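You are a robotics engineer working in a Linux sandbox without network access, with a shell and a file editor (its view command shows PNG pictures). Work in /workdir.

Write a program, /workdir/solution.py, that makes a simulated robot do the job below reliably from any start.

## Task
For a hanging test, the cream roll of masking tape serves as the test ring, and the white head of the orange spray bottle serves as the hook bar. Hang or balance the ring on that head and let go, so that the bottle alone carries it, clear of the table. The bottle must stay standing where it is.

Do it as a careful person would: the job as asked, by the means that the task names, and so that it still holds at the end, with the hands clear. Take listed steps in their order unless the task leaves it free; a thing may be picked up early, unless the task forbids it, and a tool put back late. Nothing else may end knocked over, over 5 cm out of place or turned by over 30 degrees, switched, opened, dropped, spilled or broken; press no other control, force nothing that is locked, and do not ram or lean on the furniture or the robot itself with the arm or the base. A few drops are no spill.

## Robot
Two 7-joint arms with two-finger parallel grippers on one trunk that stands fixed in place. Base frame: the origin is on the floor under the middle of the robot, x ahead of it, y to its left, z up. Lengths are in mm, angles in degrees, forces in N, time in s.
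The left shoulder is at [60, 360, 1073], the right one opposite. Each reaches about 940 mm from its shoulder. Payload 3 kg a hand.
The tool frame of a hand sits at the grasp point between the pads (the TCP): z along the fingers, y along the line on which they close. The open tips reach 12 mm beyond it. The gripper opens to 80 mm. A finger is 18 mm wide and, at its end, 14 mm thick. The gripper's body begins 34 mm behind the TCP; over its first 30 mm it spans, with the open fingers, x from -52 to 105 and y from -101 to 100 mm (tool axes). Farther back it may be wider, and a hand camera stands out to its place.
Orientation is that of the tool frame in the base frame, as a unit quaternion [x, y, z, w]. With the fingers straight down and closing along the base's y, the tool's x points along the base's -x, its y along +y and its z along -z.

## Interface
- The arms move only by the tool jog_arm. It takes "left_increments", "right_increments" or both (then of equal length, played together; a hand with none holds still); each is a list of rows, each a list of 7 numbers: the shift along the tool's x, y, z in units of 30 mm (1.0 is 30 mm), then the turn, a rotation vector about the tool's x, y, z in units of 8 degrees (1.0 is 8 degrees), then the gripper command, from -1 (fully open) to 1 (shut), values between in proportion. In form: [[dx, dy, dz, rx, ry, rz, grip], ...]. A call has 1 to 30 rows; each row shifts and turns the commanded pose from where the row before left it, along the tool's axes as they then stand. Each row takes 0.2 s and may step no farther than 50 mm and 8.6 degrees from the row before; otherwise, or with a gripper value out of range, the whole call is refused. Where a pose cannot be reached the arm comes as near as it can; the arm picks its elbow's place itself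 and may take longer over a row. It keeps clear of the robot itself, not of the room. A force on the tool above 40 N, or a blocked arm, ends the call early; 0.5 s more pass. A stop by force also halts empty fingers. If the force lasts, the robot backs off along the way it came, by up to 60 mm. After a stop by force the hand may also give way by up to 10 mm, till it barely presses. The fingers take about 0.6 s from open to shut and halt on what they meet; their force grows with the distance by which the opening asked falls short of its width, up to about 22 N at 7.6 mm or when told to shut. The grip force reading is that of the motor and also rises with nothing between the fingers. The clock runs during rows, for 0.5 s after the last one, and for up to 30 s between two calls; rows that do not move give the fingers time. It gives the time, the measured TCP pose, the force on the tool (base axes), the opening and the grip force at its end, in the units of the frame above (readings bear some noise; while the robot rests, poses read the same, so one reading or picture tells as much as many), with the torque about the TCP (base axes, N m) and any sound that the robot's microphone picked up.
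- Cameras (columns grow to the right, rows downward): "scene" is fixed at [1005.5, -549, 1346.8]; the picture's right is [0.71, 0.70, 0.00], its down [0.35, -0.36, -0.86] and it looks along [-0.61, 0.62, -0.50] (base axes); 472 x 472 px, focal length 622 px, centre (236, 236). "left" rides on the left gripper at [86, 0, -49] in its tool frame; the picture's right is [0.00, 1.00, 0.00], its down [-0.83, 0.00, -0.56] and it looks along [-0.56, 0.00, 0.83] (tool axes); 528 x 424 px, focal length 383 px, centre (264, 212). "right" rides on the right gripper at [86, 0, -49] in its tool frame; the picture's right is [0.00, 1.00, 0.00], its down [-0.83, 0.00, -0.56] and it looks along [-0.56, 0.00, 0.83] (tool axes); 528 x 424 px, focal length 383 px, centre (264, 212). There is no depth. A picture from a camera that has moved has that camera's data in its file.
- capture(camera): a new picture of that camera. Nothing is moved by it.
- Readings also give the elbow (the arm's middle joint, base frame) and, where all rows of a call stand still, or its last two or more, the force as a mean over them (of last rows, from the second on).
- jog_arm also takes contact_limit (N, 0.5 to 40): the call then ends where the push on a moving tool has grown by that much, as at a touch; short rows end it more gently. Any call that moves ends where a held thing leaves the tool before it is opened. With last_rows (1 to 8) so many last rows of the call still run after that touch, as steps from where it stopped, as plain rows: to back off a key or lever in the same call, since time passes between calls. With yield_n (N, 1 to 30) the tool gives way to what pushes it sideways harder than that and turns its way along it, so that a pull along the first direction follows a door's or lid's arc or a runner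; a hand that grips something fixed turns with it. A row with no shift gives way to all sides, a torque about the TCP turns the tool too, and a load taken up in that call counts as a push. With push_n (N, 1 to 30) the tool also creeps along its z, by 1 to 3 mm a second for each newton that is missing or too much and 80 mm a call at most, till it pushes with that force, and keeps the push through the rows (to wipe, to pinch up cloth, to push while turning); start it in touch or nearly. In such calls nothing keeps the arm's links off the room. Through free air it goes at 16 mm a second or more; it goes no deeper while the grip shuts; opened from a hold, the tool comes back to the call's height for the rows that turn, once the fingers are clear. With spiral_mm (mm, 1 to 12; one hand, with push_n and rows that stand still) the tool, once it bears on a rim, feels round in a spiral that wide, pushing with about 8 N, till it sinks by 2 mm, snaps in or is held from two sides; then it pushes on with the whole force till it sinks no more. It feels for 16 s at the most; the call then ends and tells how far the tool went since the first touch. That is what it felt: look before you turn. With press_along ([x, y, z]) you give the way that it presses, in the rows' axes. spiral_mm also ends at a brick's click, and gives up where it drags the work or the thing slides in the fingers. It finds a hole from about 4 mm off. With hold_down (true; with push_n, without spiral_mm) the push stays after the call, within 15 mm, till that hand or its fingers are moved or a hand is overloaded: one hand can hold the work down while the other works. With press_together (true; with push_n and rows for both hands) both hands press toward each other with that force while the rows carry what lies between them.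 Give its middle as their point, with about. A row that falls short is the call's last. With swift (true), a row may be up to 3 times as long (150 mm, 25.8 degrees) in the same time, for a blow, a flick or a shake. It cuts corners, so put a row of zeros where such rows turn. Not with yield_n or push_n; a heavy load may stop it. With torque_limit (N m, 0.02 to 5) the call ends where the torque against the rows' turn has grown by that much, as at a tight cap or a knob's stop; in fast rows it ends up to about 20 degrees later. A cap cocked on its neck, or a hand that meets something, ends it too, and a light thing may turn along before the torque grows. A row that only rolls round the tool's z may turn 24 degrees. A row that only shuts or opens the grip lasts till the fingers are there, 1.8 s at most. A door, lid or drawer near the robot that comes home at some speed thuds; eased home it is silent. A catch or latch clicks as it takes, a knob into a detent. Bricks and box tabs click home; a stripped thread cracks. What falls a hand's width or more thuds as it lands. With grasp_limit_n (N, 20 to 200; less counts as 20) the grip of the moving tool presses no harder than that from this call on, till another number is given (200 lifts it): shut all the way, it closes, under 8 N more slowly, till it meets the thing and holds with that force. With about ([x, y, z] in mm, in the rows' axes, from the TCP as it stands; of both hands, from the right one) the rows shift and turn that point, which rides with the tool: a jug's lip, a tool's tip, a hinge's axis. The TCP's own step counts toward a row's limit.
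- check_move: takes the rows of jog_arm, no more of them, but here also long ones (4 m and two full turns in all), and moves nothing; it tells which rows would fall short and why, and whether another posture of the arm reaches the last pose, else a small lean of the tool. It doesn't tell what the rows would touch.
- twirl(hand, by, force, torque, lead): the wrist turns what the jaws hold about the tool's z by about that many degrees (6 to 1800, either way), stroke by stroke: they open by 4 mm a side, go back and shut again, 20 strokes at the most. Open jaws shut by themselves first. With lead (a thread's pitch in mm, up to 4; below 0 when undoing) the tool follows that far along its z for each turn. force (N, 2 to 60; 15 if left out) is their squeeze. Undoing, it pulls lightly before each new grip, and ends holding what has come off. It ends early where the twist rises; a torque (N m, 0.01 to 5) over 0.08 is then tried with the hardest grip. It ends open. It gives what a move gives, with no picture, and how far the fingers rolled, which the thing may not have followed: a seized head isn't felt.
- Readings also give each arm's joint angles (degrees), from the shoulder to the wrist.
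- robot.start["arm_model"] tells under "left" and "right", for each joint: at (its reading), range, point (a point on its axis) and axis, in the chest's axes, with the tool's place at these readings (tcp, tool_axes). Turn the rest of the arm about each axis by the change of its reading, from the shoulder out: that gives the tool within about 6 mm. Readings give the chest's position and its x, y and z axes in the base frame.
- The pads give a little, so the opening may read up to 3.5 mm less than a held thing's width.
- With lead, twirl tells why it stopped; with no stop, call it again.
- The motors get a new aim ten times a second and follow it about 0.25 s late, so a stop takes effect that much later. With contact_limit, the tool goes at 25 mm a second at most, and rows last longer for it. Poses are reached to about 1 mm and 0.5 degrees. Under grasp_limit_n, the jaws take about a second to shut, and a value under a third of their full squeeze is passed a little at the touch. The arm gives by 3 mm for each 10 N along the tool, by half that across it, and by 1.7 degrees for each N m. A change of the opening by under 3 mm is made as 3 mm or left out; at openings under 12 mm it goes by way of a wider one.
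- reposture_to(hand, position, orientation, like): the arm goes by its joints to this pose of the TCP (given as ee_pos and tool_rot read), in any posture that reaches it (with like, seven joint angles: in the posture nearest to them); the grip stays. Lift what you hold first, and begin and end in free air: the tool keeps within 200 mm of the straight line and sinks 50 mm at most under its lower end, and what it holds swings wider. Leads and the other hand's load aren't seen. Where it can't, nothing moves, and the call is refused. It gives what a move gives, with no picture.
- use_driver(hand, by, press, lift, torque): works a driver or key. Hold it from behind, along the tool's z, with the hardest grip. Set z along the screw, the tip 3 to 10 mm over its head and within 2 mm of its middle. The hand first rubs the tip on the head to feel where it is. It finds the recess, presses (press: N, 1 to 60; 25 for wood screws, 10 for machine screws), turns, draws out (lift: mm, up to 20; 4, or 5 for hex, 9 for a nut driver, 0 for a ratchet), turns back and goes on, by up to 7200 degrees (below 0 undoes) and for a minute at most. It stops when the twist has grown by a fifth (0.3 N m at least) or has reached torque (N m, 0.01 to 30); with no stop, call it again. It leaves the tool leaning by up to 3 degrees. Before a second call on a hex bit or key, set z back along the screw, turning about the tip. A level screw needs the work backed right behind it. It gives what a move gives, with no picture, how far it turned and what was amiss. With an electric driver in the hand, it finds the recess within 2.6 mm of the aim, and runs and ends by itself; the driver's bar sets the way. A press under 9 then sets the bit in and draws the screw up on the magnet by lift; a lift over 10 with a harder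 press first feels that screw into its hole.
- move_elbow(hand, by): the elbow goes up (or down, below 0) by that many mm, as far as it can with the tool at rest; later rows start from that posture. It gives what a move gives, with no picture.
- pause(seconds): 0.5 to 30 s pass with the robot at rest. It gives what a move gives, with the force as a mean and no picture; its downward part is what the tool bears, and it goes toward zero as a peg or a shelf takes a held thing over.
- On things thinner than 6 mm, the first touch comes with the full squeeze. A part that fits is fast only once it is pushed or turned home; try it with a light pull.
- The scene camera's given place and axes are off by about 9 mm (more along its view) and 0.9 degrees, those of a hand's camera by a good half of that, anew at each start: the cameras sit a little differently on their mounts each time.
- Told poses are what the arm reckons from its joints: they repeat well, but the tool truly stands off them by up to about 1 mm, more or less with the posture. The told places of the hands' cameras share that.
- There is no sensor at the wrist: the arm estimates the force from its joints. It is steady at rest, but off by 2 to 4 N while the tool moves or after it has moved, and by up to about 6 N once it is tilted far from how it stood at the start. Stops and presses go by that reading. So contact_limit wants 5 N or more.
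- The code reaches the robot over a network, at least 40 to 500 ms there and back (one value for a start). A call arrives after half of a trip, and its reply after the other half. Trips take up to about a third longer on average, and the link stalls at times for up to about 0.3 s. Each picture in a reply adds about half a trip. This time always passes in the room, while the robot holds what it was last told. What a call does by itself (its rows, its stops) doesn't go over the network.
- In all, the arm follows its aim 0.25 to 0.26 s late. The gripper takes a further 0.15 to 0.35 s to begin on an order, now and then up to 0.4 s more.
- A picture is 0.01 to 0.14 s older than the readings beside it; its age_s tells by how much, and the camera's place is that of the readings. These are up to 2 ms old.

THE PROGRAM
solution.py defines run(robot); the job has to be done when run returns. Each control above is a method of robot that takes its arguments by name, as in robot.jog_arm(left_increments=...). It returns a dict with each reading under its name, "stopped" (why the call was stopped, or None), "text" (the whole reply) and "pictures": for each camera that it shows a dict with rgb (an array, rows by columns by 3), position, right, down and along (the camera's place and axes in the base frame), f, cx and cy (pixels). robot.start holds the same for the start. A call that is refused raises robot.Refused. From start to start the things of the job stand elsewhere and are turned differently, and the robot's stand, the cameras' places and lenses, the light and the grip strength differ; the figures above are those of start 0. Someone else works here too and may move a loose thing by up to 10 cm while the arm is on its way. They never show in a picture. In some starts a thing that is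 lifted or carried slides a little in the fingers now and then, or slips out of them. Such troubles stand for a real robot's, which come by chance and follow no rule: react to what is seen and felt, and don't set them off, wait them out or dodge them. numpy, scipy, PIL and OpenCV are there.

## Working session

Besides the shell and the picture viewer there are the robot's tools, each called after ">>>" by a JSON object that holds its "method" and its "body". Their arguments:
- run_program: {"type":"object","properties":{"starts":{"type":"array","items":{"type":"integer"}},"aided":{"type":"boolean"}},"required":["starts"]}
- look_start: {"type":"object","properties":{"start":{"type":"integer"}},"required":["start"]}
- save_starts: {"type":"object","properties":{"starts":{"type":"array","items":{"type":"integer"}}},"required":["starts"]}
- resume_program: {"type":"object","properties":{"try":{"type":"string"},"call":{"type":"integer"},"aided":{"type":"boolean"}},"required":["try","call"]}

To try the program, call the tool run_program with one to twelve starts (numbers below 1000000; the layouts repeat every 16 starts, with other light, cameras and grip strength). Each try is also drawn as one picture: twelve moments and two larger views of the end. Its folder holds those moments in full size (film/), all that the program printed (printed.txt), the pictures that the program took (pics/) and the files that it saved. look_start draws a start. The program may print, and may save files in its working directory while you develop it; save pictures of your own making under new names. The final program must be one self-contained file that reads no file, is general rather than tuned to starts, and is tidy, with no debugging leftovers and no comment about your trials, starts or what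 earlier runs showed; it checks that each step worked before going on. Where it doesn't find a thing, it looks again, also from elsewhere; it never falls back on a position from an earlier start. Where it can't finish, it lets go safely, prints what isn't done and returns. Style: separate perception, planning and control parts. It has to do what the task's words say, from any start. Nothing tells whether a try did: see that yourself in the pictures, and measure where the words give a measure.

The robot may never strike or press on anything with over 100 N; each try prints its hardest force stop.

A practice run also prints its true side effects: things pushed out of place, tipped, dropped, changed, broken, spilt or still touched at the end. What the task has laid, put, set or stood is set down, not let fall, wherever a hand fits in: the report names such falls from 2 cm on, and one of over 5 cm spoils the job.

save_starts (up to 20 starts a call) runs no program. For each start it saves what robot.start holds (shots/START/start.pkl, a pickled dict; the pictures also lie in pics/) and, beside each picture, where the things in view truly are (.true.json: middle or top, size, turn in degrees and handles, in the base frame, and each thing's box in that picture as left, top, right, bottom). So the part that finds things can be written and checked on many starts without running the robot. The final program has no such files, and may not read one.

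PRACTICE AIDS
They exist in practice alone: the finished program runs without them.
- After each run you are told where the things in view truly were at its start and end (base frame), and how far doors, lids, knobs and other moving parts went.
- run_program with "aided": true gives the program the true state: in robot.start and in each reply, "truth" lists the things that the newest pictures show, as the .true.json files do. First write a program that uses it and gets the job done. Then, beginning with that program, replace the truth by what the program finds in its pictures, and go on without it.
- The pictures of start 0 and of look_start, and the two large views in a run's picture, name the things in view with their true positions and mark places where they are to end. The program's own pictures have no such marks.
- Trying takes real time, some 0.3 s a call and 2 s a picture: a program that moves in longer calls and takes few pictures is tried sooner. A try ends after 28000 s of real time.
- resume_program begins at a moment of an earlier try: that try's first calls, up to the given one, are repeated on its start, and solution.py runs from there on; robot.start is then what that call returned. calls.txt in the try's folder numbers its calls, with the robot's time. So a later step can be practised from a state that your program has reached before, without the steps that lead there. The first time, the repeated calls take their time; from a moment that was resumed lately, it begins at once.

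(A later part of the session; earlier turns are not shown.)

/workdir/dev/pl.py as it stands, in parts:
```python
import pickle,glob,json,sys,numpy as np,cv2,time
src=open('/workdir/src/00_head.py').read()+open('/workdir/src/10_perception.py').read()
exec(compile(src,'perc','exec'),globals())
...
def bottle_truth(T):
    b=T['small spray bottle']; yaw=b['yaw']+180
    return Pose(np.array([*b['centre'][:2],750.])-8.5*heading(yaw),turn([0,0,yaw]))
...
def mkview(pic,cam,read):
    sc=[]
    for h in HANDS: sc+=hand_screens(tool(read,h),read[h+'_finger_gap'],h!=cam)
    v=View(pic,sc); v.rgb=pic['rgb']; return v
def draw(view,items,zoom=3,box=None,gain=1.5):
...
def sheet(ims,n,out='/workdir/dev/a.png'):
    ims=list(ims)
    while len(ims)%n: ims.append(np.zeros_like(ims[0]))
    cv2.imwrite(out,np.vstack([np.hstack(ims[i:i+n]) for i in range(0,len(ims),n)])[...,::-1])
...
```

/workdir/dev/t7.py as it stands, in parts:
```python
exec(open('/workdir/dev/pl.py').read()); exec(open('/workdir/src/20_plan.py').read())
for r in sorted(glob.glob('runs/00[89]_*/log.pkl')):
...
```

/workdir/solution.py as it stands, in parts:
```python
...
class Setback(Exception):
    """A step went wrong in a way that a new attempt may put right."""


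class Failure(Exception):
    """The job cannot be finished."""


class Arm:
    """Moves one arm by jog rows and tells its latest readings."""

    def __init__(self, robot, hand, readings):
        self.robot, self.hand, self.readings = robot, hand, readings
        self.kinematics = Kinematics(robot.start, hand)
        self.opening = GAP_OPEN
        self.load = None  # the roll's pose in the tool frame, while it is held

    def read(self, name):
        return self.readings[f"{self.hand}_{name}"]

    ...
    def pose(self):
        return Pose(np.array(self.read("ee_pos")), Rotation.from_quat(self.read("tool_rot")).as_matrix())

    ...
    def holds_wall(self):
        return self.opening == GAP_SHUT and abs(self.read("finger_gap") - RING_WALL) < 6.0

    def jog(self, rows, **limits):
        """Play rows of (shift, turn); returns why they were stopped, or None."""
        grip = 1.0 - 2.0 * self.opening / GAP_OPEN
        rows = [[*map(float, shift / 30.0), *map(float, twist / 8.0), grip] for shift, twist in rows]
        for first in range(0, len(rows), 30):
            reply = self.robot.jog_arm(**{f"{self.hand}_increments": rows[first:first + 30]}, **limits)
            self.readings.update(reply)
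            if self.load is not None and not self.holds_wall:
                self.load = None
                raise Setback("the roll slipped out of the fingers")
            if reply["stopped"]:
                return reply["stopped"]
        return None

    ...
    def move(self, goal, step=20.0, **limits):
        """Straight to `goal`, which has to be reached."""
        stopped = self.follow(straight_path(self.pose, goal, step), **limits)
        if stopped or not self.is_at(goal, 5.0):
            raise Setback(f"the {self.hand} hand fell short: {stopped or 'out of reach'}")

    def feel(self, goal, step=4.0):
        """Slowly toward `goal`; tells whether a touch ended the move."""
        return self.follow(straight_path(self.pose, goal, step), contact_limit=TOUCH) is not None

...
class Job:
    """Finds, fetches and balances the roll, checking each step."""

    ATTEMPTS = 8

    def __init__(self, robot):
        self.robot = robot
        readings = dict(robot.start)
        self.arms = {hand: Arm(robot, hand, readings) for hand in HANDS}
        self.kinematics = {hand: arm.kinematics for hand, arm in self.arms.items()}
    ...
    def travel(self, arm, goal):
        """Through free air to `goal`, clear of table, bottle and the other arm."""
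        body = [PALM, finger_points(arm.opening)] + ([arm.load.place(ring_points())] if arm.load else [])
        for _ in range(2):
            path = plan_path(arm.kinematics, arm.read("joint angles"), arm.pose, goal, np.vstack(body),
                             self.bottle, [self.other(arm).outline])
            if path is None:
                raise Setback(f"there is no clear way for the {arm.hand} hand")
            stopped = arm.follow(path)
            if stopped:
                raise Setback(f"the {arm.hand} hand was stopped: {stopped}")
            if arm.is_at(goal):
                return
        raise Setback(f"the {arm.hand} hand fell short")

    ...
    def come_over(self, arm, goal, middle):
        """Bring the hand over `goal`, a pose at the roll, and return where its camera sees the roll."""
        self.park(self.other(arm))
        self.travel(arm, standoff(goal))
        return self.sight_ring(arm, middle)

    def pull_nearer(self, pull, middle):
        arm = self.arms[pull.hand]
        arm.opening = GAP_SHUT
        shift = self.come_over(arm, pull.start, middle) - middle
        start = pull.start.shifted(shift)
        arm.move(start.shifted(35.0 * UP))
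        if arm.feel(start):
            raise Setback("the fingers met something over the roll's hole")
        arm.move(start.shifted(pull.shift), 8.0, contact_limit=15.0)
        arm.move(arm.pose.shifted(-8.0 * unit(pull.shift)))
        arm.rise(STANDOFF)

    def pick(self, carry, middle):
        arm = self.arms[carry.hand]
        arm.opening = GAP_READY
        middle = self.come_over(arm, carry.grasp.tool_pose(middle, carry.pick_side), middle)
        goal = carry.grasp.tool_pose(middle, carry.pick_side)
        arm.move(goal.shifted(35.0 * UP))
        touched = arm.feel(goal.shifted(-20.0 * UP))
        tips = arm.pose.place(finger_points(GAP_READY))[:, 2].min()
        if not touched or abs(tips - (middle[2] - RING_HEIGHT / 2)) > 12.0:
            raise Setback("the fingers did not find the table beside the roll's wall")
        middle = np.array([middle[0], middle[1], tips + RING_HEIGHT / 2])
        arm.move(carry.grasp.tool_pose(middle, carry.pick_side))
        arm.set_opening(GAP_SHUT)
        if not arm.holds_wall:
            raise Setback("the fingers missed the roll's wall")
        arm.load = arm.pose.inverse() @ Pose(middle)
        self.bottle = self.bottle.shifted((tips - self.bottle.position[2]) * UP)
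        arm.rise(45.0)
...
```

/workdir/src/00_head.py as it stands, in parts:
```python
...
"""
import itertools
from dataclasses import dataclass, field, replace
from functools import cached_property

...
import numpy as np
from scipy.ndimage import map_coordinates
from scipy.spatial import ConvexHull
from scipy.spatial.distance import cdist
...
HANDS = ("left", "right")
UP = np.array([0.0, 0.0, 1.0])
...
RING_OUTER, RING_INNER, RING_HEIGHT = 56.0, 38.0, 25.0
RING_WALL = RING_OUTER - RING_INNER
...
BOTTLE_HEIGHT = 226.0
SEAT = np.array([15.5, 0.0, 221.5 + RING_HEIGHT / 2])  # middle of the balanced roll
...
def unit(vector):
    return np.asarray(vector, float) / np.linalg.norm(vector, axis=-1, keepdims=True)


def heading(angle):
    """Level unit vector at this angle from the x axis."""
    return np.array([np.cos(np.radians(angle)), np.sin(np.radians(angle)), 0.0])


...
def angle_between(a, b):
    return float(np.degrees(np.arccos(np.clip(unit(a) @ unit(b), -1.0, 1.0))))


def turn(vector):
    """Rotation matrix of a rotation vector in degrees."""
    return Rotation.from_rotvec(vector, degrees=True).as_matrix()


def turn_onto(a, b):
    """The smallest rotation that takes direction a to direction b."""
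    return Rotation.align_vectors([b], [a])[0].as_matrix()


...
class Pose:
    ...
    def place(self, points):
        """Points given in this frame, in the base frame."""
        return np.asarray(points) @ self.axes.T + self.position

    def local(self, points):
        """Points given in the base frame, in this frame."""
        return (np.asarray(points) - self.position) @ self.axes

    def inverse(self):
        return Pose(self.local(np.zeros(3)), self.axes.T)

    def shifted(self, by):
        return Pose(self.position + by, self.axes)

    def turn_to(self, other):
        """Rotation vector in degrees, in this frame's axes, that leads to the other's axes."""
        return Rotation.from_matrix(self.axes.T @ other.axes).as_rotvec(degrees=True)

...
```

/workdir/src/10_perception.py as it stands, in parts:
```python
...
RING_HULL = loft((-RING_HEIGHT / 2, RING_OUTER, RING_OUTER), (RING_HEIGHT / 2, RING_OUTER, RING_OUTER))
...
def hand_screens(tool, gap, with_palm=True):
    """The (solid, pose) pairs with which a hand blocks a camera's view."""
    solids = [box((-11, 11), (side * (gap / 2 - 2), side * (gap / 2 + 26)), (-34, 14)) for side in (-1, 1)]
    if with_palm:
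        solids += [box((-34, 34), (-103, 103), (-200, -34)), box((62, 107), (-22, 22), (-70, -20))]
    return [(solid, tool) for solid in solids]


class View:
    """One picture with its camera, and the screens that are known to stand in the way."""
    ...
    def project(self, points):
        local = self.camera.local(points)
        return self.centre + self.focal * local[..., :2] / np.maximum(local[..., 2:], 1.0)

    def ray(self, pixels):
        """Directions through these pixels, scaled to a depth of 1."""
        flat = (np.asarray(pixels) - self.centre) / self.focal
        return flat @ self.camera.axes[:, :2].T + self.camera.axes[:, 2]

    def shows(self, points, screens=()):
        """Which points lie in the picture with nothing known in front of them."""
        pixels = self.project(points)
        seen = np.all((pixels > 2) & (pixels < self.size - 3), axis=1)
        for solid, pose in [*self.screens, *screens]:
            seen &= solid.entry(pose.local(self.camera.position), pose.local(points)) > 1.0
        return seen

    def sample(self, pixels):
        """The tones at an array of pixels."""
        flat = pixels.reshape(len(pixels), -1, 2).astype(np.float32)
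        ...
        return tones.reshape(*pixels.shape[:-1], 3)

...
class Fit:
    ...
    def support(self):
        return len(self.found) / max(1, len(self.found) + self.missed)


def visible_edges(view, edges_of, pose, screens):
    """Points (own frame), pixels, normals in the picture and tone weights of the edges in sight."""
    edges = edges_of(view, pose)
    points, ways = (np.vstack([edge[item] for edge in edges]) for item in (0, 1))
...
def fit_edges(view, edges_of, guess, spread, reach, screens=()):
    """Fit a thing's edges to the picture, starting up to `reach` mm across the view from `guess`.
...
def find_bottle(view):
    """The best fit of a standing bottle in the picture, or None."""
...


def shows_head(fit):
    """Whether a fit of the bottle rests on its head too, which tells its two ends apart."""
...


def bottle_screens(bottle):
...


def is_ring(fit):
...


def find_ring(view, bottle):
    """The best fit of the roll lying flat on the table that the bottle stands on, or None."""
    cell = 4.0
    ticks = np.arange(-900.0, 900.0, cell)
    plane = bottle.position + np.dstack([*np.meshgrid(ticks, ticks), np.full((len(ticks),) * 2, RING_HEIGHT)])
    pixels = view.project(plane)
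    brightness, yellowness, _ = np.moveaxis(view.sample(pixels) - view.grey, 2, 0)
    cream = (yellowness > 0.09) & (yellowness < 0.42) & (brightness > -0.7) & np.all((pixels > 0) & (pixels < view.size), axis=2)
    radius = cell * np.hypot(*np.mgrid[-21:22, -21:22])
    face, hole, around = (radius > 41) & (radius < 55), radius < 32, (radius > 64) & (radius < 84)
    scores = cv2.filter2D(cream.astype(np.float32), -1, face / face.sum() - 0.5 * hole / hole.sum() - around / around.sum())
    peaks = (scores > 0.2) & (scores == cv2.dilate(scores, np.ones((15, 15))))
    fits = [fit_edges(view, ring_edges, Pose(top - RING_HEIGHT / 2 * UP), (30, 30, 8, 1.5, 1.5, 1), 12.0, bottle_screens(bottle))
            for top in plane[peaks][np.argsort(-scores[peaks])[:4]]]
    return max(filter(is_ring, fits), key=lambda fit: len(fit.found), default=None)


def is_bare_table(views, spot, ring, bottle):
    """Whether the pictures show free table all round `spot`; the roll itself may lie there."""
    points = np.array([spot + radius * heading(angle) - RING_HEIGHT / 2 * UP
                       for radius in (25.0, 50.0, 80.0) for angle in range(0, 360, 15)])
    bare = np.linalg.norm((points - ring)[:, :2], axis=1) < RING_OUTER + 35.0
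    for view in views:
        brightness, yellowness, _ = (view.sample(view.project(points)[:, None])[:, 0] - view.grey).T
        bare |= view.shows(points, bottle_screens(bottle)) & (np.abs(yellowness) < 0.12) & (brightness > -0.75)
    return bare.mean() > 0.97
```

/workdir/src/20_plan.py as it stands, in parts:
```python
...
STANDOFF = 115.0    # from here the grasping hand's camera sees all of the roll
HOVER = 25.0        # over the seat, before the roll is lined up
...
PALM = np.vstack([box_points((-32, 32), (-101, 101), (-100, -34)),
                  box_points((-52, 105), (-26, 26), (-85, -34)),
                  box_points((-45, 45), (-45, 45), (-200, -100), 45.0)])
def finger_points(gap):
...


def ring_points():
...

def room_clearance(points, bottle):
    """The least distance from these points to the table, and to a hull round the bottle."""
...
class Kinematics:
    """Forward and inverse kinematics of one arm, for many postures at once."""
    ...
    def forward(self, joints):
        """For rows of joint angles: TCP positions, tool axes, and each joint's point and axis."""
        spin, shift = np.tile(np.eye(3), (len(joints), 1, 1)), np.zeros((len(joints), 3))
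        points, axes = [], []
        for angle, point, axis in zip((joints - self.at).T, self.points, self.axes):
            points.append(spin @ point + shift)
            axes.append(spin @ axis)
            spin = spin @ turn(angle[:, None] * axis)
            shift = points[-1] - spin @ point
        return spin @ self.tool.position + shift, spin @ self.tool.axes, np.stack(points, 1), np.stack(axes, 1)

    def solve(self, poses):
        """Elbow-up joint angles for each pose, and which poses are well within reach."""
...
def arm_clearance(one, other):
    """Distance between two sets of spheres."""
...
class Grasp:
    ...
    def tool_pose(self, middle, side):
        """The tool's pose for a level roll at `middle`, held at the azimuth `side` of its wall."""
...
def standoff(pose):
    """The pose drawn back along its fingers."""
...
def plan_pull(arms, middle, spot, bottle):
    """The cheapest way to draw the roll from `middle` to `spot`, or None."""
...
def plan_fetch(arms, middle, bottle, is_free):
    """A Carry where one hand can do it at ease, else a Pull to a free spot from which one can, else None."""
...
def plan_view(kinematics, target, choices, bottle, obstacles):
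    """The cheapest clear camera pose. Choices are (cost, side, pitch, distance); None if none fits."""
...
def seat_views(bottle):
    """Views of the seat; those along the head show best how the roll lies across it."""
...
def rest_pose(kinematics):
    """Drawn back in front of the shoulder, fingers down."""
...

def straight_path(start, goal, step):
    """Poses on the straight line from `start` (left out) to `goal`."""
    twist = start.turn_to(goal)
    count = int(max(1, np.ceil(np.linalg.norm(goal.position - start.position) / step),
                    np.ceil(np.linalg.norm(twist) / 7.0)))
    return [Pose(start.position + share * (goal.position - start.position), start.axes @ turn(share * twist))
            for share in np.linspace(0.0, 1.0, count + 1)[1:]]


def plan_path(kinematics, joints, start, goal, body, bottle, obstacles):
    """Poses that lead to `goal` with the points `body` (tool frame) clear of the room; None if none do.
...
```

```bash
cd /workdir && python3 - <<'EOF'
s=open('src/10_perception.py').read()
s=s.replace('''    pixels = view.project(plane)
    brightness, yellowness, _ = np.moveaxis(view.sample(pixels) - view.grey, 2, 0)
    cream = (yellowness > 0.09) & (yellowness < 0.42) & (brightness > -0.7) & np.all((pixels > 0) & (pixels < view.size), axis=2)
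''','''    pixels = view.project(plane)
    cream = is_cream(view, pixels) & np.all((pixels > 0) & (pixels < view.size), axis=2)
''')
s=s.replace('''def find_ring(view, bottle):''','''def is_cream(view, pixels):
    brightness, yellowness, _ = np.moveaxis(view.sample(pixels) - view.grey, -1, 0)
    return (yellowness > 0.08) & (yellowness < 0.42) & (brightness > -0.9)


def cream_share(view, ring):
    """How much of what should show of the roll at this pose is cream; for views too close for a fit."""
    points = ring.place([radius * heading(angle) + height * UP for angle in range(0, 360, 4)
                         for radius, height in ((RING_OUTER - 8.0, RING_HEIGHT / 2), (RING_OUTER - 8.0, 0.0))])
    points = points[view.shows(points)]
    return is_cream(view, view.project(points)).mean() if len(points) else 0.0


def track_ring(view, guess, spread=(12, 12, 12, 6, 6, 1)):
    """A fit of the roll close to where it is expected, or None."""
    fit = fit_edges(view, ring_edges, guess, spread, 30.0)
    return fit if is_ring(fit) and np.linalg.norm(fit.pose.position - guess.position) < 40.0 else None


def find_ring(view, bottle):''')
s=s.replace("(view.sample(view.project(points)[:, None])[:, 0] - view.grey).T","(view.sample(view.project(points)) - view.grey).T")
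s+='''

def track_bottle(view, guess):
    """A close fit of the bottle: near where it is expected, else anywhere in the picture; or None."""
    fit = fit_edges(view, bottle_edges, guess, (20, 20, 8, 0.6, 0.6, 6), 35.0)
    fit = fit_edges(view, bottle_edges, fit.pose, (20, 20, 8, 0.3, 0.3, 6), 2.0)
    if fit.support < 0.7 or not shows_head(fit):
        fit = find_bottle(view)
    return fit if fit and shows_head(fit) else None


def bottle_is_still(view, bottle, ring):
    """Whether the part of the bottle that the roll leaves in sight stands where `bottle` has it."""
    fit = fit_edges(view, bottle_edges, bottle, (5, 5, 0.3, 0.1, 0.1, 0.3), 6.0, [(RING_HULL, ring)])
    return fit.support > 0.45 and np.linalg.norm(fit.pose.position - bottle.position) < 2.5


def upright(pose):
    return Pose(pose.position, turn(pose.yaw * UP))


def seat_offset(fit, bottle, height):
    """The roll's middle, from its seat and in the bottle's axes, when it is known to be `height` above it.

    One picture tells directions far better than distances, so the roll is put at that height on its ray.
    """
    eye, middle = bottle.local([fit.view.camera.position, fit.pose.position]) - SEAT
    return eye + (middle - eye) * (height - eye[2]) / (middle[2] - eye[2])
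'''
open('src/10_perception.py','w').write(s)

s=open('src/20_plan.py').read()
s=s.replace('''def straight_path(''','''def sweep_poses(kinematics):
    """Poses high over the table from which the camera pans across it."""
    rest, inward = rest_pose(kinematics), -np.sign(kinematics.shoulder[1])
    return [Pose(rest.position + [ahead, 0.0, 0.0], turn(inward * swing * UP) @ rest.axes)
            for ahead, swing in ((0.0, 0.0), (0.0, 40.0), (-80.0, 70.0), (0.0, -35.0), (150.0, 20.0))]


def straight_path(''')
s+='''

def hand_body(opening, load=None):
    """Points of a hand, and of the roll that it holds, in the tool frame."""
    return np.vstack([PALM, finger_points(opening)] + ([load.place(ring_points())] if load else []))


def can_carry_past(kinematics, stops, load, bottle, obstacle):
    """Whether an arm finds its way through `stops` (rest, standoff, grasp, hover) with `obstacle` in place."""
    postures = kinematics.solve(stops)[0]
    legs = ((0, hand_body(80.0)), (2, hand_body(0.0, load)))
    return (all(arm_clearance(kinematics.outline(posture), obstacle) > 45.0 for posture in postures)
            and all(plan_path(kinematics, postures[leg], stops[leg], stops[leg + 1], body, bottle, [obstacle])
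                    for leg, body in legs))
'''
open('src/20_plan.py','w').write(s)
EOF
cat > src/30_control.py <<'EOF'
# ---------------------------------------------------------------- control

GAP_OPEN, GAP_READY, GAP_LOOSE, GAP_SHUT = 80.0, 46.0, 31.0, 0.0
TOUCH = 6.0  # N
ATTEMPTS = 25


class Setback(Exception):
    """A step went wrong in a way that a new attempt may put right."""


class Failure(Exception):
    """The job cannot be finished."""


class Arm:
    """Moves one arm by jog rows and tells its latest readings."""

    def __init__(self, robot, hand, readings):
        self.robot, self.hand, self.readings = robot, hand, readings
        self.kinematics = Kinematics(robot.start, hand)
        self.opening = GAP_OPEN
        self.load = None  # the roll's pose in the tool frame, while it is held

    def read(self, name):
        return self.readings[f"{self.hand}_{name}"]

    @property
    def pose(self):
        return Pose(np.array(self.read("ee_pos")), Rotation.from_quat(self.read("tool_rot")).as_matrix())

    @property
    def outline(self):
        return self.kinematics.outline(self.read("joint angles"))

    @property
    def holds_wall(self):
        return self.opening == GAP_SHUT and abs(self.read("finger_gap") - RING_WALL) < 6.0

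    def check_load(self):
        if self.load and not self.holds_wall:
            self.load = None
            raise Setback("the roll slipped out of the fingers")

    def jog(self, rows, **limits):
        """Play rows of (shift, turn); returns why they were stopped, or None."""
        grip = 1.0 - 2.0 * self.opening / GAP_OPEN
        rows = [[*map(float, shift / 30.0), *map(float, twist / 8.0), grip] for shift, twist in rows]
        for first in range(0, len(rows), 30):
            reply = self.robot.jog_arm(**{f"{self.hand}_increments": rows[first:first + 30]}, **limits)
            self.readings.update(reply)
            self.check_load()
            if self.load and "left the tool" in (reply["stopped"] or ""):
                raise Setback("the roll slipped in the fingers")
            if reply["stopped"]:
                return reply["stopped"]
        return None

    def follow(self, poses, **limits):
        steps = zip([self.pose] + poses, poses)
        return self.jog([(a.local(b.position), a.turn_to(b)) for a, b in steps], **limits)

    def is_at(self, goal, slack=3.0):
        return (np.linalg.norm(goal.position - self.pose.position) < slack
                and np.linalg.norm(self.pose.turn_to(goal)) < slack)

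    def move(self, goal, step=20.0, **limits):
        """Straight to `goal`, which has to be reached."""
        stopped = self.follow(straight_path(self.pose, goal, step), **limits)
        if stopped or not self.is_at(goal, 5.0):
            raise Setback(f"the {self.hand} hand fell short: {stopped or 'out of reach'}")

    def feel(self, goal, step=3.0):
        """Slowly toward `goal`; tells whether a touch ended the move."""
        return self.follow(straight_path(self.pose, goal, step), contact_limit=TOUCH) is not None

    def rise(self, height, step=15.0):
        """Up by `height`, drawing in toward the shoulder where the arm would not reach straight up."""
        inward = unit((self.kinematics.shoulder - self.pose.position) * [1, 1, 0])
        goals = [self.pose.shifted(height * (UP + share * inward)) for share in (0.0, 0.1, 0.25)]
        self.follow(straight_path(self.pose, goals[np.argmax(self.kinematics.solve(goals)[1])], step))

    def set_opening(self, opening):
        self.opening, self.load = opening, None
        self.jog([(np.zeros(3), np.zeros(3))])

    def grip(self, ring):
        """Shut the fingers on the wall of the roll, which lies at the pose `ring`."""
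        self.set_opening(GAP_SHUT)
        if not self.holds_wall:
            raise Setback("the fingers missed the roll's wall")
        self.load = self.pose.inverse() @ ring


class Job:
    """Finds, fetches and balances the roll, checking each step."""

    def __init__(self, robot):
        self.robot = robot
        self.readings = dict(robot.start)
        self.arms = {hand: Arm(robot, hand, self.readings) for hand in HANDS}
        self.bottle = None     # its pose
        self.picked_at = None  # the tool's pose where the roll was taken from the table

    def do(self):
        self.locate_bottle()
        for _ in range(ATTEMPTS):
            try:
                if self.attempt():
                    return
            except (Setback, self.robot.Refused) as setback:
                print(f"Trying again: {setback}")
                self.recover()
        raise Failure("the roll could not be balanced in the allowed attempts")

    def attempt(self):
        """Take the next step that the roll's place calls for; tells whether the job is done."""
        camera, ring, views = self.locate_ring()
        if ring.pose.position[2] > self.bottle.position[2] + BOTTLE_HEIGHT / 2:
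            return self.confirm_rest(camera, ring)
        middle = np.r_[ring.pose.position[:2], self.bottle.position[2] + RING_HEIGHT / 2]
        plan = plan_fetch({hand: arm.kinematics for hand, arm in self.arms.items()}, middle, self.bottle,
                          lambda spot: is_bare_table(views, spot, middle, self.bottle))
        if plan is None:
            raise Failure("the roll lies where neither hand can get it")
        if isinstance(plan, Pull):
            self.pull_nearer(plan, middle)
        else:
            self.carry_to_seat(plan, middle)
        return False

    def other(self, arm):
        return next(other for other in self.arms.values() if other is not arm)

    def pause(self, seconds):
        self.readings.update(self.robot.pause(seconds=seconds))

    # -- looking

    def look(self, camera):
        screens = [screen for arm in self.arms.values()
                   for screen in hand_screens(arm.pose, arm.read("finger_gap"), with_palm=arm.hand != camera)]
        return View(self.robot.capture(camera=camera)["pictures"][camera], screens)

    def vantages(self):
        """Pictures by camera: first from where the hands are, then from ever new places."""
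        yield {camera: self.look(camera) for camera in (*HANDS, "scene")}
        for poses in zip(*(sweep_poses(arm.kinematics) for arm in self.arms.values())):
            for arm, pose in zip(self.arms.values(), poses):
                arm.opening = GAP_OPEN
                with suppress(Setback):
                    self.travel(arm, pose)
            yield {camera: self.look(camera) for camera in (*HANDS, "scene")}

    def locate_bottle(self):
        for views in self.vantages():
            fits = [fit for fit in map(find_bottle, views.values()) if fit and shows_head(fit)]
            if fits:
                self.bottle = upright(max(fits, key=lambda fit: len(fit.found)).pose)
                return
        raise Failure("the spray bottle was not found")

    def locate_ring(self):
        """The camera that sees the roll best, on the head or on the table; its fit; and all pictures."""
        for views in self.vantages():
            fits = {camera: track_ring(view, Pose(self.bottle.place(SEAT))) or find_ring(view, self.bottle)
                    for camera, view in views.items()}
            seen = [camera for camera, fit in fits.items() if fit]
            if seen:
                camera = min(seen, key=lambda name: fits[name].distance / len(fits[name].found))
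                return camera, fits[camera], list(views.values())
        raise Failure("the roll was not found on the table")

    def confirm_rest(self, camera, before):
        """With the hands clear, watch that the roll stays still on the head."""
        ring = before.pose.place(ring_points()), np.zeros(1)
        for arm in self.arms.values():
            if arm_clearance(arm.outline, ring) < 40.0:
                self.park(arm)
                return False
        self.pause(5.0)
        after = track_ring(self.look(camera), before.pose)
        return (after is not None and after.view.apart(before.pose.position, after.pose.position) < 1.5
                and angle_between(before.pose.axes[:, 2], after.pose.axes[:, 2]) < 2.0)

    # -- moving about

    def travel(self, arm, goal):
        """Through free air to `goal`, clear of table, bottle and the other arm."""
        if self.bottle is None:
            arm.move(goal)
            return
        for _ in range(2):
            path = plan_path(arm.kinematics, arm.read("joint angles"), arm.pose, goal,
                             hand_body(arm.opening, arm.load), self.bottle, [self.other(arm).outline])
            if path is None:
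                raise Setback(f"there is no clear way for the {arm.hand} hand")
            stopped = arm.follow(path)
            if stopped:
                raise Setback(f"the {arm.hand} hand was stopped: {stopped}")
            if arm.is_at(goal):
                return
        raise Setback(f"the {arm.hand} hand fell short")

    def park(self, arm):
        if not arm.is_at(rest_pose(arm.kinematics), 10.0):
            self.travel(arm, rest_pose(arm.kinematics))

    # -- fetching

    def come_over(self, arm, goal, middle):
        """Bring the hand over `goal`, a pose at the roll, and return where its camera sees the roll."""
        self.travel(arm, standoff(goal))
        ring = find_ring(self.look(arm.hand), self.bottle)
        if ring is None or np.linalg.norm(ring.pose.position[:2] - middle[:2]) > 25.0:
            raise Setback("the roll is no longer where it was")
        return np.r_[ring.pose.position[:2], middle[2]]

    def pull_nearer(self, pull, middle):
        arm = self.arms[pull.hand]
        self.park(self.other(arm))
        arm.opening = GAP_SHUT
        start = pull.start.shifted(self.come_over(arm, pull.start, middle) - middle)
        arm.move(start.shifted(35.0 * UP))
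        if arm.feel(start):
            raise Setback("the fingers met something over the roll's hole")
        arm.move(start.shifted(pull.shift), 8.0, contact_limit=15.0)
        arm.move(arm.pose.shifted(-8.0 * unit(pull.shift)))
        arm.rise(STANDOFF)

    def pick(self, arm, carry, middle):
        """Grasp the roll's wall at a height felt from the table, and lift it a little."""
        arm.opening = GAP_READY
        middle = self.come_over(arm, carry.grasp.tool_pose(middle, carry.pick_side), middle)
        goal = carry.grasp.tool_pose(middle, carry.pick_side)
        arm.move(goal.shifted(40.0 * UP))
        touched = arm.feel(goal.shifted(-25.0 * UP))
        table = arm.pose.place(finger_points(GAP_READY))[:, 2].min()
        if not touched or table > self.bottle.position[2] + 15.0:
            raise Setback("the fingers did not find the table beside the roll's wall")
        ring = Pose(np.r_[middle[:2], table + RING_HEIGHT / 2])
        self.picked_at = carry.grasp.tool_pose(ring.position, carry.pick_side)
        arm.move(self.picked_at)
        if cream_share(self.look(arm.hand), ring) < 0.45:
            raise Setback("the roll is no longer between the fingers")
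        arm.grip(ring)
        self.bottle = self.bottle.shifted((table - self.bottle.position[2]) * UP)
        arm.rise(45.0)

    def carry_to_seat(self, carry, middle):
        holder = self.arms[carry.hand]
        watcher = self.other(holder)

        def hover():
            return carry.grasp.tool_pose(self.bottle.place(SEAT), carry.seat_side).shifted(HOVER * UP)

        post, head = self.survey_head(watcher, holder, hover())
        grasp = carry.grasp.tool_pose(middle, carry.pick_side)
        stops = [holder.pose, standoff(grasp), grasp.shifted(45.0 * UP), hover()]
        if not can_carry_past(holder.kinematics, stops, grasp.inverse() @ Pose(middle), self.bottle, watcher.outline):
            self.park(watcher)
        self.pick(holder, carry, middle)
        self.travel(holder, hover())
        if not watcher.is_at(post):
            self.travel(watcher, post)
        self.balance(holder, watcher, head)
        holder.rise(60.0, 10.0)
        self.park(holder)

    def survey_head(self, watcher, holder, hover):
        """Find a post from which to watch the seat; returns it, and the bottle's pose as seen from it."""
        hovering = holder.kinematics.outline(holder.kinematics.solve([hover])[0][0])
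        post = plan_view(watcher.kinematics, self.bottle.place(SEAT - 34.0 * UP), seat_views(self.bottle),
                         self.bottle, [hovering])
        if post is None:
            raise Failure("the second hand has no view of the bottle's head")
        watcher.opening = GAP_OPEN
        if not watcher.is_at(post, 10.0):
            self.park(holder)
            self.travel(watcher, post)
        fit = track_bottle(self.look(watcher.hand), self.bottle)
        if fit is None or np.linalg.norm(fit.pose.position - self.bottle.position) > 30.0:
            self.locate_bottle()
            raise Setback("the bottle is not where it was")
        self.bottle = upright(Pose(np.r_[fit.pose.position[:2], self.bottle.position[2]], fit.pose.axes))
        return watcher.pose, fit.pose

    # -- balancing

    def gauge(self, watcher, head, expected, height):
        """The roll's offset from its seat in the bottle's axes, and its axis; it is about `height` above."""
        view = self.look(watcher.hand)
        fit = track_ring(view, Pose(head.place(SEAT + expected)))
        if fit is None:
            raise Setback("the roll does not show over the head")
        if not bottle_is_still(view, head, fit.pose):
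            raise Setback("the bottle has shifted")
        seen = head.local(fit.pose.position)[2] - SEAT[2]
        return seat_offset(fit, head, np.clip(height, seen - 6.0, seen + 6.0)), fit.pose.axes[:, 2] @ head.axes

    def set_down(self, holder, offset, axis):
        """Take the held roll from this offset and axis to its seat, level, and lower it till it touches."""
        middle = (holder.pose @ holder.load).position
        levelling = turn_onto(self.bottle.axes @ axis, UP) if angle_between(axis, UP) > 4.0 else np.eye(3)
        seated = Pose(middle - self.bottle.axes @ offset, levelling) @ holder.pose.shifted(-middle)
        if offset[2] < 3.0:
            holder.rise(6.0)
        holder.move(seated.shifted(6.0 * UP), 10.0)
        holder.feel(seated.shifted(-3.0 * UP), 1.5)

    def balance(self, holder, watcher, head):
        """Set the roll on the head till it is lined up, then loosen the fingers and see that it stays."""
        holder.check_load()
        offset, axis = self.gauge(watcher, head, HOVER * UP, HOVER)
        for tries in range(8):
            self.set_down(holder, offset, axis)
            offset, axis = self.gauge(watcher, head, np.zeros(3), 0.0)
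            if np.any(np.abs(offset) > np.array([1.5, 0.7, 1.0]) + 0.15 * tries) or angle_between(axis, UP) > 6.0:
                continue
            ring = holder.pose @ holder.load
            holder.set_opening(GAP_LOOSE)
            offset, axis = self.gauge(watcher, head, np.zeros(3), 0.0)
            if abs(offset[1]) < 2.0 and abs(axis[1]) < np.sin(np.radians(4.0)) and -10.0 < offset[0] < 3.5:
                return
            holder.grip(ring)
            offset, axis = self.gauge(watcher, head, np.zeros(3), 0.0)
        raise Setback("the roll would not lie steady on the head")

    # -- after a setback

    def put_back(self, arm):
        """Set the held roll down where it was taken from."""
        above = self.picked_at.shifted(45.0 * UP)
        if not arm.is_at(above, 50.0):
            if room_clearance((arm.pose @ arm.load).place(ring_points()), self.bottle)[1] < 20.0:
                arm.rise(30.0)
            if arm_clearance(self.other(arm).outline, arm.kinematics.outline(arm.kinematics.solve([above])[0][0])) < 45.0:
                self.park(self.other(arm))
            self.travel(arm, above)
        arm.feel(self.picked_at.shifted(-5.0 * UP))
        arm.set_opening(GAP_READY)

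    def recover(self):
        """Let things come to rest, empty the hands and lift them clear."""
        self.pause(1.0)
        for arm in self.arms.values():
            for _ in range(2):
                with suppress(Setback, self.robot.Refused):
                    arm.check_load()
                    if arm.load:
                        self.put_back(arm)
            if arm.load:
                continue
            if arm.opening == GAP_SHUT and arm.read("finger_gap") > 5.0:
                arm.set_opening(min(GAP_OPEN, arm.read("finger_gap") + 14.0))
            over_table, off_bottle = room_clearance(arm.pose.place(finger_points(arm.opening)), self.bottle)
            if over_table < 80.0 or off_bottle < 60.0:
                arm.rise(max(60.0, STANDOFF - over_table))


def run(robot):
    job = Job(robot)
    try:
        job.do()
    except Failure as failure:
        print(f"Not done: the roll does not rest on the bottle's head, as {failure}.")
    else:
        print("Done: the roll rests on the bottle's head.")
EOF
python3 - <<'EOF'
s=open('/workdir/src/00_head.py').read()
s=s.replace("import itertools\n","import itertools\nfrom contextlib import suppress\n").replace("from scipy.ndimage import map_coordinates\n","")
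open('/workdir/src/00_head.py','w').write(s)
s=open('/workdir/src/10_perception.py').read()
s=s.replace('''    def shows(self''','''    def apart(self, point, other):
        """How many pixels apart two points show."""
        return np.linalg.norm(self.project(point) - self.project(other))

    def shows(self''')
s=s.replace('''        return len(self.found) / max(1, len(self.found) + self.missed)
''','''        return len(self.found) / max(1, len(self.found) + self.missed)

    @property
    def distance(self):
        return np.linalg.norm(self.pose.position - self.view.camera.position)
''')
open('/workdir/src/10_perception.py','w').write(s)
EOF
cat > dev/logtail.py <<'EOF'


# ---- development only: logs what the program sees beside the truth
def _dev():
    import pickle, sys
    np.set_printoptions(precision=1, suppress=True, linewidth=200)
    LOG=[]; T={}
    class Tap:
        def __init__(s,r): s._r=r; s.start=r.start; s.Refused=r.Refused
        def __getattr__(s,n):
            f=getattr(s._r,n)
            def g(**k):
                rep=f(**k); T.update({t['name']:t for t in rep.get('truth') or []})
                if n=='capture': LOG.append(dict(tag=sys._getframe(2).f_code.co_name,cam=k['camera'],pic=rep['pictures'][k['camera']],truth=dict(T),read={a:b for a,b in J[0].readings.items() if a not in('pictures','arm_model','truth')}))
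                return rep
            return g
    J=[]; init=Job.__init__
    def init2(s,r): init(s,r); J.append(s)
    Job.__init__=init2
    def rel():
        if 'small spray bottle' not in T or 'masking tape' not in T: return ''
        b=T['small spray bottle']; yaw=b['yaw']+180; B=Pose(np.array([*b['centre'][:2],750.])-8.5*heading(yaw),turn([0,0,yaw]))
        return f"true {B.local(T['masking tape']['centre'])-SEAT} t{T['masking tape']['tilt']}"
    g0=Job.gauge
    def gauge(s,*a):
        o,ax=g0(s,*a); print(f"  {s.readings['time']:.0f}s gauge {o} tilt {np.degrees(ax[:2])} {rel()}"); return o,ax
    Job.gauge=gauge
    p0=plan_fetch
    def pf(arms,m,b,free):
        p=p0(arms,m,b,free); print(f"{J[0].readings['time']:.0f}s ring {m} bottle {b.position} {type(p).__name__}",getattr(p,'hand',''),getattr(p,'grasp',''),getattr(p,'shift','')); return p
    globals()['plan_fetch']=pf
    r0=run
    def run2(robot):
        T.update({t['name']:t for t in robot.start.get('truth') or []})
        try: r0(Tap(robot))
        finally: pickle.dump(LOG,open('log.pkl','wb')); print(f"end {J[0].readings['time']:.0f}s",rel())
    globals()['run']=run2
_dev()
EOF
cat > dev/build.sh <<'EOF'
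#!/bin/bash
cd /workdir
python3 - "$@" <<'PY'
import sys
parts=[open(f'/workdir/src/{n}.py').read().strip('\n') for n in ('00_head','10_perception','20_plan','30_control')]
text='\n\n\n'.join(parts)+'\n'
if 'dev' in sys.argv[1:]: text+=open('/workdir/dev/logtail.py').read()
open('/workdir/solution.py','w').write(text)
PY
python3 -c "import solution" && rm -rf __pycache__ && wc -l solution.py
EOF
chmod +x dev/build.sh && dev/build.sh dev
```

```text
1247 solution.py
```

>>> {"method": "run_program", "body": {"starts": [32,33,34,35], "aided": true}}

```text
start 32: the program ran to its end; ended at 57 s after 33 calls; force stops 0; side effects: none; picture: runs/011_start32/film.png
truly, at the start (base frame, mm): masking tape middle [700.0, 0.0, 762.0], turned -90.0 degrees; small spray bottle middle [685.0, -192.0, 862.0], turned -90.0 degrees; small spray bottle trigger middle [685.0, -161.0, 930.0], turned to -0.0 degrees (shut 0.0, open 20.0)
truly, at the end (base frame, mm): masking tape middle [684.0, -182.0, 984.0], turned -31.0 degrees; small spray bottle middle [685.0, -192.0, 862.0], turned -90.0 degrees; small spray bottle trigger middle [685.0, -161.0, 930.0], turned to -0.0 degrees (shut 0.0, open 20.0)
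truly, parts that move: small spray bottle trigger turns from 0 (shut) to 20 (open) degrees: -0 at the start, -0 to -0 on the way, -0 at the end; left notepad cover turns from 0 (shut) to 182 (open) degrees: -0 at the start, -0 to -0 on the way, -0 at the end
0s ring [695.3   5.1 765.9] bottle [ 681.1 -198.8  753.4] Carry right Grasp(flipped=False, lean=0) 
  41s gauge [ 5.6 -1.3 25. ] tilt [1.4 0.2] true [ 8. -1. 26.] t0
  44s gauge [0.8 0.3 0. ] tilt [1.2 0.6] true [3. 1. 0.] t0
  45s gauge [0.7 0.2 0. ] tilt [1.1 0.3] true [3. 1. 0.] t0
Done: the roll rests on the bottle's head.
end 57s true [3. 1. 0.] t0

start 33: the program ran to its end; ended at 33 s after 17 calls; force stops 0; side effects: none; picture: runs/011_start33/film.png
truly, at the start (base frame, mm): masking tape middle [900.0, 50.0, 762.0], turned -90.0 degrees; small spray bottle middle [885.0, -142.0, 862.0], turned -90.0 degrees; small spray bottle trigger middle [885.0, -111.0, 930.0], turned to -0.0 degrees (shut 0.0, open 20.0)
truly, at the end (base frame, mm): masking tape middle [921.0, 0.0, 762.0], turned -89.0 degrees; small spray bottle middle [885.0, -142.0, 862.0], turned -90.0 degrees; small spray bottle trigger middle [885.0, -111.0, 930.0], turned to -0.0 degrees (shut 0.0, open 20.0)
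truly, parts that move: small spray bottle trigger turns from 0 (shut) to 20 (open) degrees: -0 at the start, -0 to -0 on the way, -0 at the end; left notepad cover turns from 0 (shut) to 182 (open) degrees: -0 at the start, -0 to -0 on the way, -0 at the end; right notepad cover turns from 0 (shut) to 182 (open) degrees: -0 at the start, -0 to -0 on the way, -0 at the end
0s ring [901.6  45.3 772.8] bottle [ 893.7 -148.9  760.3] Pull left  [-124.   -14.3    0. ]
32s ring [921.6   5.8 772.8] bottle [ 893.7 -148.9  760.3] NoneType   
Not done: the roll does not rest on the bottle's head, as the roll lies where neither hand can get it.
end 32s true [ 135.  -36. -222.] t0

start 34: the program ran to its end; ended at 1036 s after 477 calls; force stops 0; side effects: none; picture: runs/011_start34/film.png
truly, at the start (base frame, mm): masking tape middle [800.0, 150.0, 762.0], turned -90.0 degrees; small spray bottle middle [785.0, -42.0, 862.0], turned -90.0 degrees; small spray bottle trigger middle [785.0, -11.0, 930.0], turned to -0.0 degrees (shut 0.0, open 20.0)
truly, at the end (base frame, mm): masking tape middle [768.0, 11.0, 762.0], turned -137.0 degrees; small spray bottle middle [782.0, -77.0, 862.0], turned -70.0 degrees; small spray bottle trigger middle [771.0, -48.0, 930.0], turned to -0.0 degrees (shut 0.0, open 20.0)
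truly, parts that move: small spray bottle trigger turns from 0 (shut) to 20 (open) degrees: -0 at the start, -0 to -0 on the way, -0 at the end
ng again: there is no clear way for the left hand
407s ring [771.3  39.  762.9] bottle [783.  -56.7 750.4] Carry left Grasp(flipped=True, lean=-10) 
Trying again: there is no clear way for the left hand
448s ring [772.4  36.4 762.9] bottle [782.5 -59.2 750.4] Carry left Grasp(flipped=True, lean=-10) 
Trying again: there is no clear way for the left hand
489s ring [771.2  34.3 762.8] bottle [782.5 -62.1 750.3] Carry left Grasp(flipped=True, lean=-10) 
Trying again: there is no clear way for the left hand
531s ring [771.   30.9 762.6] bottle [781.2 -67.6 750.1] Carry left Grasp(flipped=True, lean=-10) 
Trying again: there is no clear way for the left hand
573s ring [771.6  28.4 762.7] bottle [782.4 -68.  750.2] Carry left Grasp(flipped=True, lean=-10) 
Trying again: there is no clear way for the left hand
617s ring [770.6  26.1 762.8] bottle [782.7 -70.6 750.3] Carry left Grasp(flipped=True, lean=-10) 
Trying again: there is no clear way for the left hand
657s ring [770.9  24.6 762.7] bottle [783.  -71.5 750.2] Carry left Grasp(flipped=True, lean=-10) 
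Trying again: there is no clear way for the left hand
700s ring [771.3  23.1 762.7] bottle [783.2 -73.  750.2] Carry left Grasp(flipped=True, lean=-10) 
Trying again: there is no clear way for the left hand
741s ring [770.5  21.4 762.7] bottle [784.1 -74.6 750.2] Carry left Grasp(flipped=True, lean=-10) 
Trying again: there is no clear way for the left hand
783s ring [770.1  20.  762.6] bottle [784.4 -75.8 750.1] Carry left Grasp(flipped=True, lean=-10) 
Trying again: there is no clear way for the left hand
824s ring [770.   19.  762.5] bottle [784.5 -76.7 750. ] Carry left Grasp(flipped=True, lean=-10) 
Trying again: there is no clear way for the left hand
866s ring [770.6  16.8 762.9] bottle [785.  -78.7 750.4] Carry left Grasp(flipped=True, lean=-10) 
Trying again: there is no clear way for the left hand
910s ring [770.2  15.2 762.7] bottle [784.7 -79.6 750.2] Carry left Grasp(flipped=True, lean=-10) 
Trying again: there is no clear way for the left hand
952s ring [769.5  13.4 762.8] bottle [784.9 -82.3 750.3] Carry left Grasp(flipped=True, lean=-10) 
Trying again: there is no clear way for the left hand
994s ring [768.9  11.1 762.8] bottle [784.7 -85.  750.3] Carry left Grasp(flipped=True, lean=-10) 
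Trying again: there is no clear way for the left hand
Not done: the roll does not rest on the bottle's head, as the roll could not be balanced in the allowed attempts.
end 1036s true [  80.5  -16.9 -222. ] t0

start 35: the program ran to its end; ended at 34 s after 19 calls; force stops 0; side effects: none; picture: runs/011_start35/film.png
truly, at the start (base frame, mm): masking tape middle [850.0, 100.0, 762.0], turned -90.0 degrees; small spray bottle middle [835.0, -92.0, 862.0], turned -90.0 degrees; small spray bottle trigger middle [835.0, -61.0, 930.0], turned to -0.0 degrees (shut 0.0, open 20.0)
truly, at the end (base frame, mm): masking tape middle [828.0, 41.0, 762.0], turned -92.0 degrees; small spray bottle middle [835.0, -92.0, 862.0], turned -90.0 degrees; small spray bottle trigger middle [835.0, -61.0, 930.0], turned to -0.0 degrees (shut 0.0, open 20.0)
truly, parts that move: small spray bottle trigger turns from 0 (shut) to 20 (open) degrees: -0 at the start, -0 to -0 on the way, -0 at the end
0s ring [853.8 103.2 762.2] bottle [809.3 -97.3 749.7] Carry left Grasp(flipped=True, lean=-20) 
Trying again: the fingers did not find the table beside the roll's wall
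33s ring [827.5  41.1 762.2] bottle [835.6 -96.1 749.7] NoneType   
Not done: the roll does not rest on the bottle's head, as the roll lies where neither hand can get it.
end 33s true [ 126.    7. -222.] t0
```

```bash
cd /workdir && head -12 runs/011_start34/printed.txt | cut -c1-200; head -40 runs/011_start34/calls.txt | tr '\n' ';'
```

```text
0s ring [805.4 149.5 757.6] bottle [779.8 -46.3 745.1] Carry left Grasp(flipped=True, lean=0) 
Trying again: the roll is no longer between the fingers
34s ring [779.1  55.6 757.6] bottle [783.7 -54.8 745.1] Carry left Grasp(flipped=True, lean=-10) 
Trying again: there is no clear way for the left hand
75s ring [777.8  54.5 763. ] bottle [782.8 -54.4 750.5] Carry left Grasp(flipped=True, lean=-10) 
Trying again: there is no clear way for the left hand
116s ring [776.5  52.7 762.7] bottle [782.6 -54.3 750.2] Carry left Grasp(flipped=True, lean=-10) 
Trying again: there is no clear way for the left hand
157s ring [776.2  51.3 762.9] bottle [782.9 -54.4 750.4] Carry left Grasp(flipped=True, lean=-10) 
Trying again: there is no clear way for the left hand
197s ring [774.8  49.8 762.7] bottle [782.9 -54.1 750.2] Carry left Grasp(flipped=True, lean=-10) 
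Trying again: there is no clear way for the left hand
1 0.1 s capture;2 0.3 s capture;3 0.5 s capture;4 5.3 s capture;5 5.5 s capture;6 5.7 s capture;7 9.5 s jog_arm;8 14.1 s jog_arm;9 14.2 s capture;10 19.0 s jog_arm;11 23.6 s jog_arm;12 23.7 s capture;13 25.5 s jog_arm;14 29.6 s jog_arm;15 30.4 s jog_arm;16 30.6 s capture;17 32.3 s pause;18 34.4 s jog_arm;19 34.5 s capture;20 34.7 s capture;21 34.9 s capture;22 41.2 s jog_arm;23 42.2 s jog_arm;24 46.7 s jog_arm;25 46.8 s capture;26 51.3 s jog_arm;27 55.8 s jog_arm;28 55.9 s capture;29 57.5 s jog_arm;30 61.4 s jog_arm;31 62.3 s jog_arm;32 62.5 s capture;33 64.3 s jog_arm;34 65.5 s jog_arm;35 67.3 s pause;36 71.4 s jog_arm;37 72.6 s jog_arm;38 74.8 s jog_arm;39 75.0 s capture;40 75.2 s capture;
```

View /workdir/runs/011_start34/film.png

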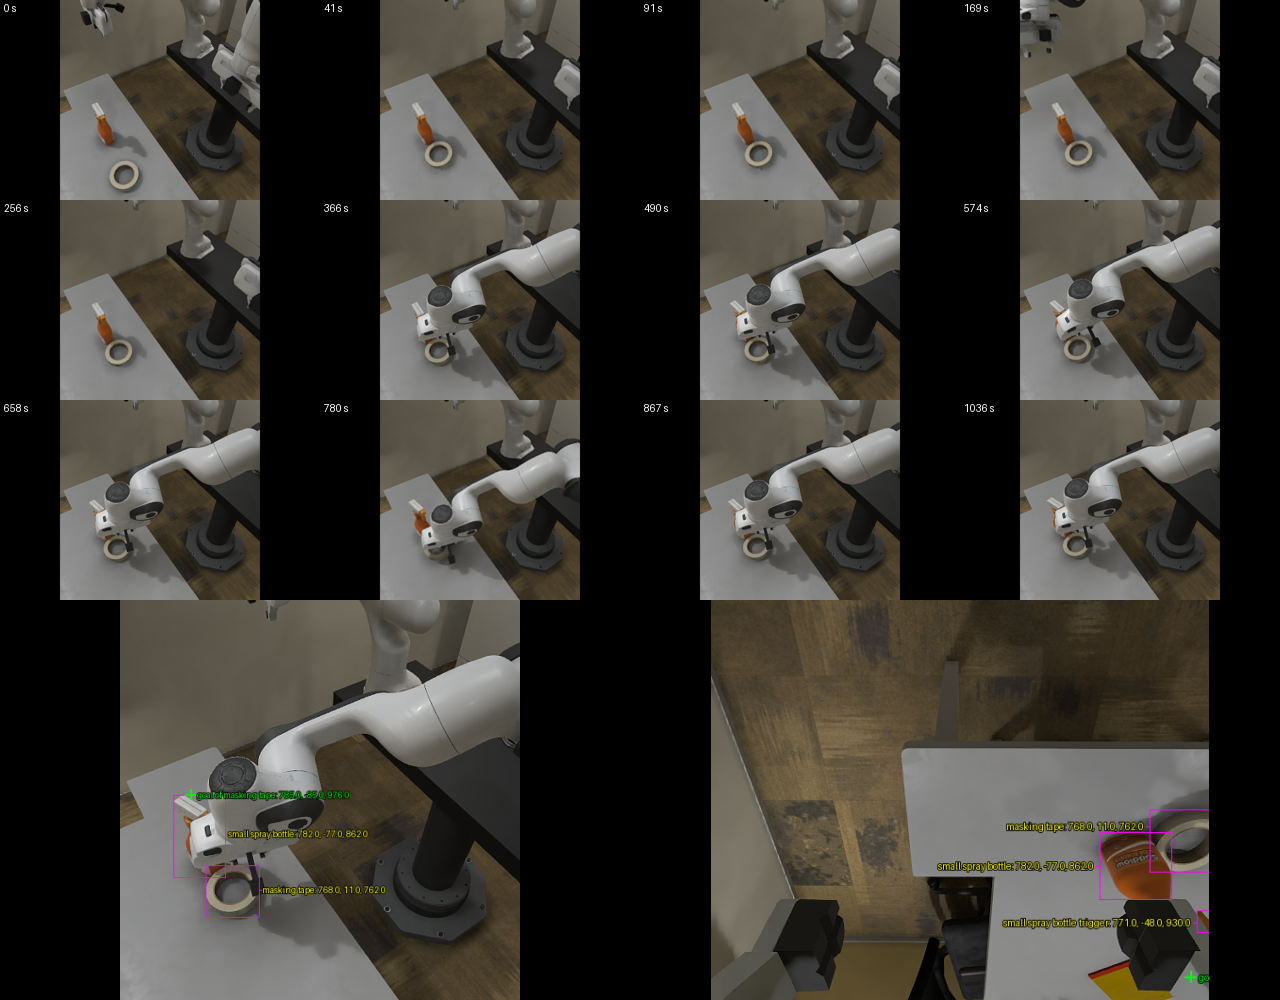

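```bash
cd /workdir && cat > dev/t9.py <<'EOF'
exec(open('/workdir/dev/pl.py').read()); exec(open('/workdir/src/20_plan.py').read())
L=pickle.load(open('runs/011_start35/log.pkl','rb')); print([(e['tag'],e['cam']) for e in L])
d=pickle.load(open('shots/3/start.pkl','rb')); arms={h:Kinematics(d,h) for h in HANDS}
for e in L[:3]:
    f=find_bottle(mkview(e['pic'],e['cam'],e['read'])); print(e['cam'],f and (f.pose.position-bottle_truth(L[2]['truth']).position,len(f.found),f.support))
views=[mkview(e['pic'],e['cam'],e['read']) for e in L[-3:]]
B=Pose(np.array([835.6,-96.1,749.7]),turn([0,0,90])); m=np.array([827.5,41.1,762.2])
for dist in (70,120,180):
    print(dist,[(is_bare_table(views,m+dist*heading(183+s),m,B),plan_pull(arms,m,m+dist*heading(183+s),B) is not None) for s in (0,35,-35,75,-75)])
ims=[]
for v in views:
    im=draw(v,[],1); pts=np.array([[x,y,749.7] for x in range(600,950,20) for y in range(-150,250,20)])
    b,y,_=(v.sample(v.project(pts))-v.grey).T; sh=v.shows(pts,bottle_screens(B))
    for p,ok,s in zip(v.project(pts),(abs(y)<.12)&(b>-.75),sh): cv2.circle(im,tuple(p.astype(int)),2,(0,255,0) if ok and s else (255,0,0) if s else (0,0,255),-1)
    ims.append(cv2.resize(im,(528,424)))
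sheet(ims,3)
EOF
python3 dev/t9.py
```

```text
[('vantages', 'left'), ('vantages', 'right'), ('vantages', 'scene'), ('vantages', 'left'), ('vantages', 'right'), ('vantages', 'scene'), ('survey_head', 'right'), ('come_over', 'left'), ('vantages', 'left'), ('vantages', 'right'), ('vantages', 'scene')]
left (array([ 8. ,  1.4, -1.8]), 54, 0.9642857142857143)
right (array([ 7.3, -1.5, -2.1]), 97, 0.9509803921568627)
scene (array([-25.7,   3.2,  -0.3]), 100, 0.9174311926605505)
70 [(np.False_, True), (np.True_, False), (np.False_, True), (np.False_, False), (np.False_, True)]
120 [(np.False_, True), (np.True_, False), (np.False_, True), (np.False_, False), (np.False_, True)]
180 [(np.False_, True), (np.False_, False), (np.False_, True), (np.False_, False), (np.False_, True)]
```

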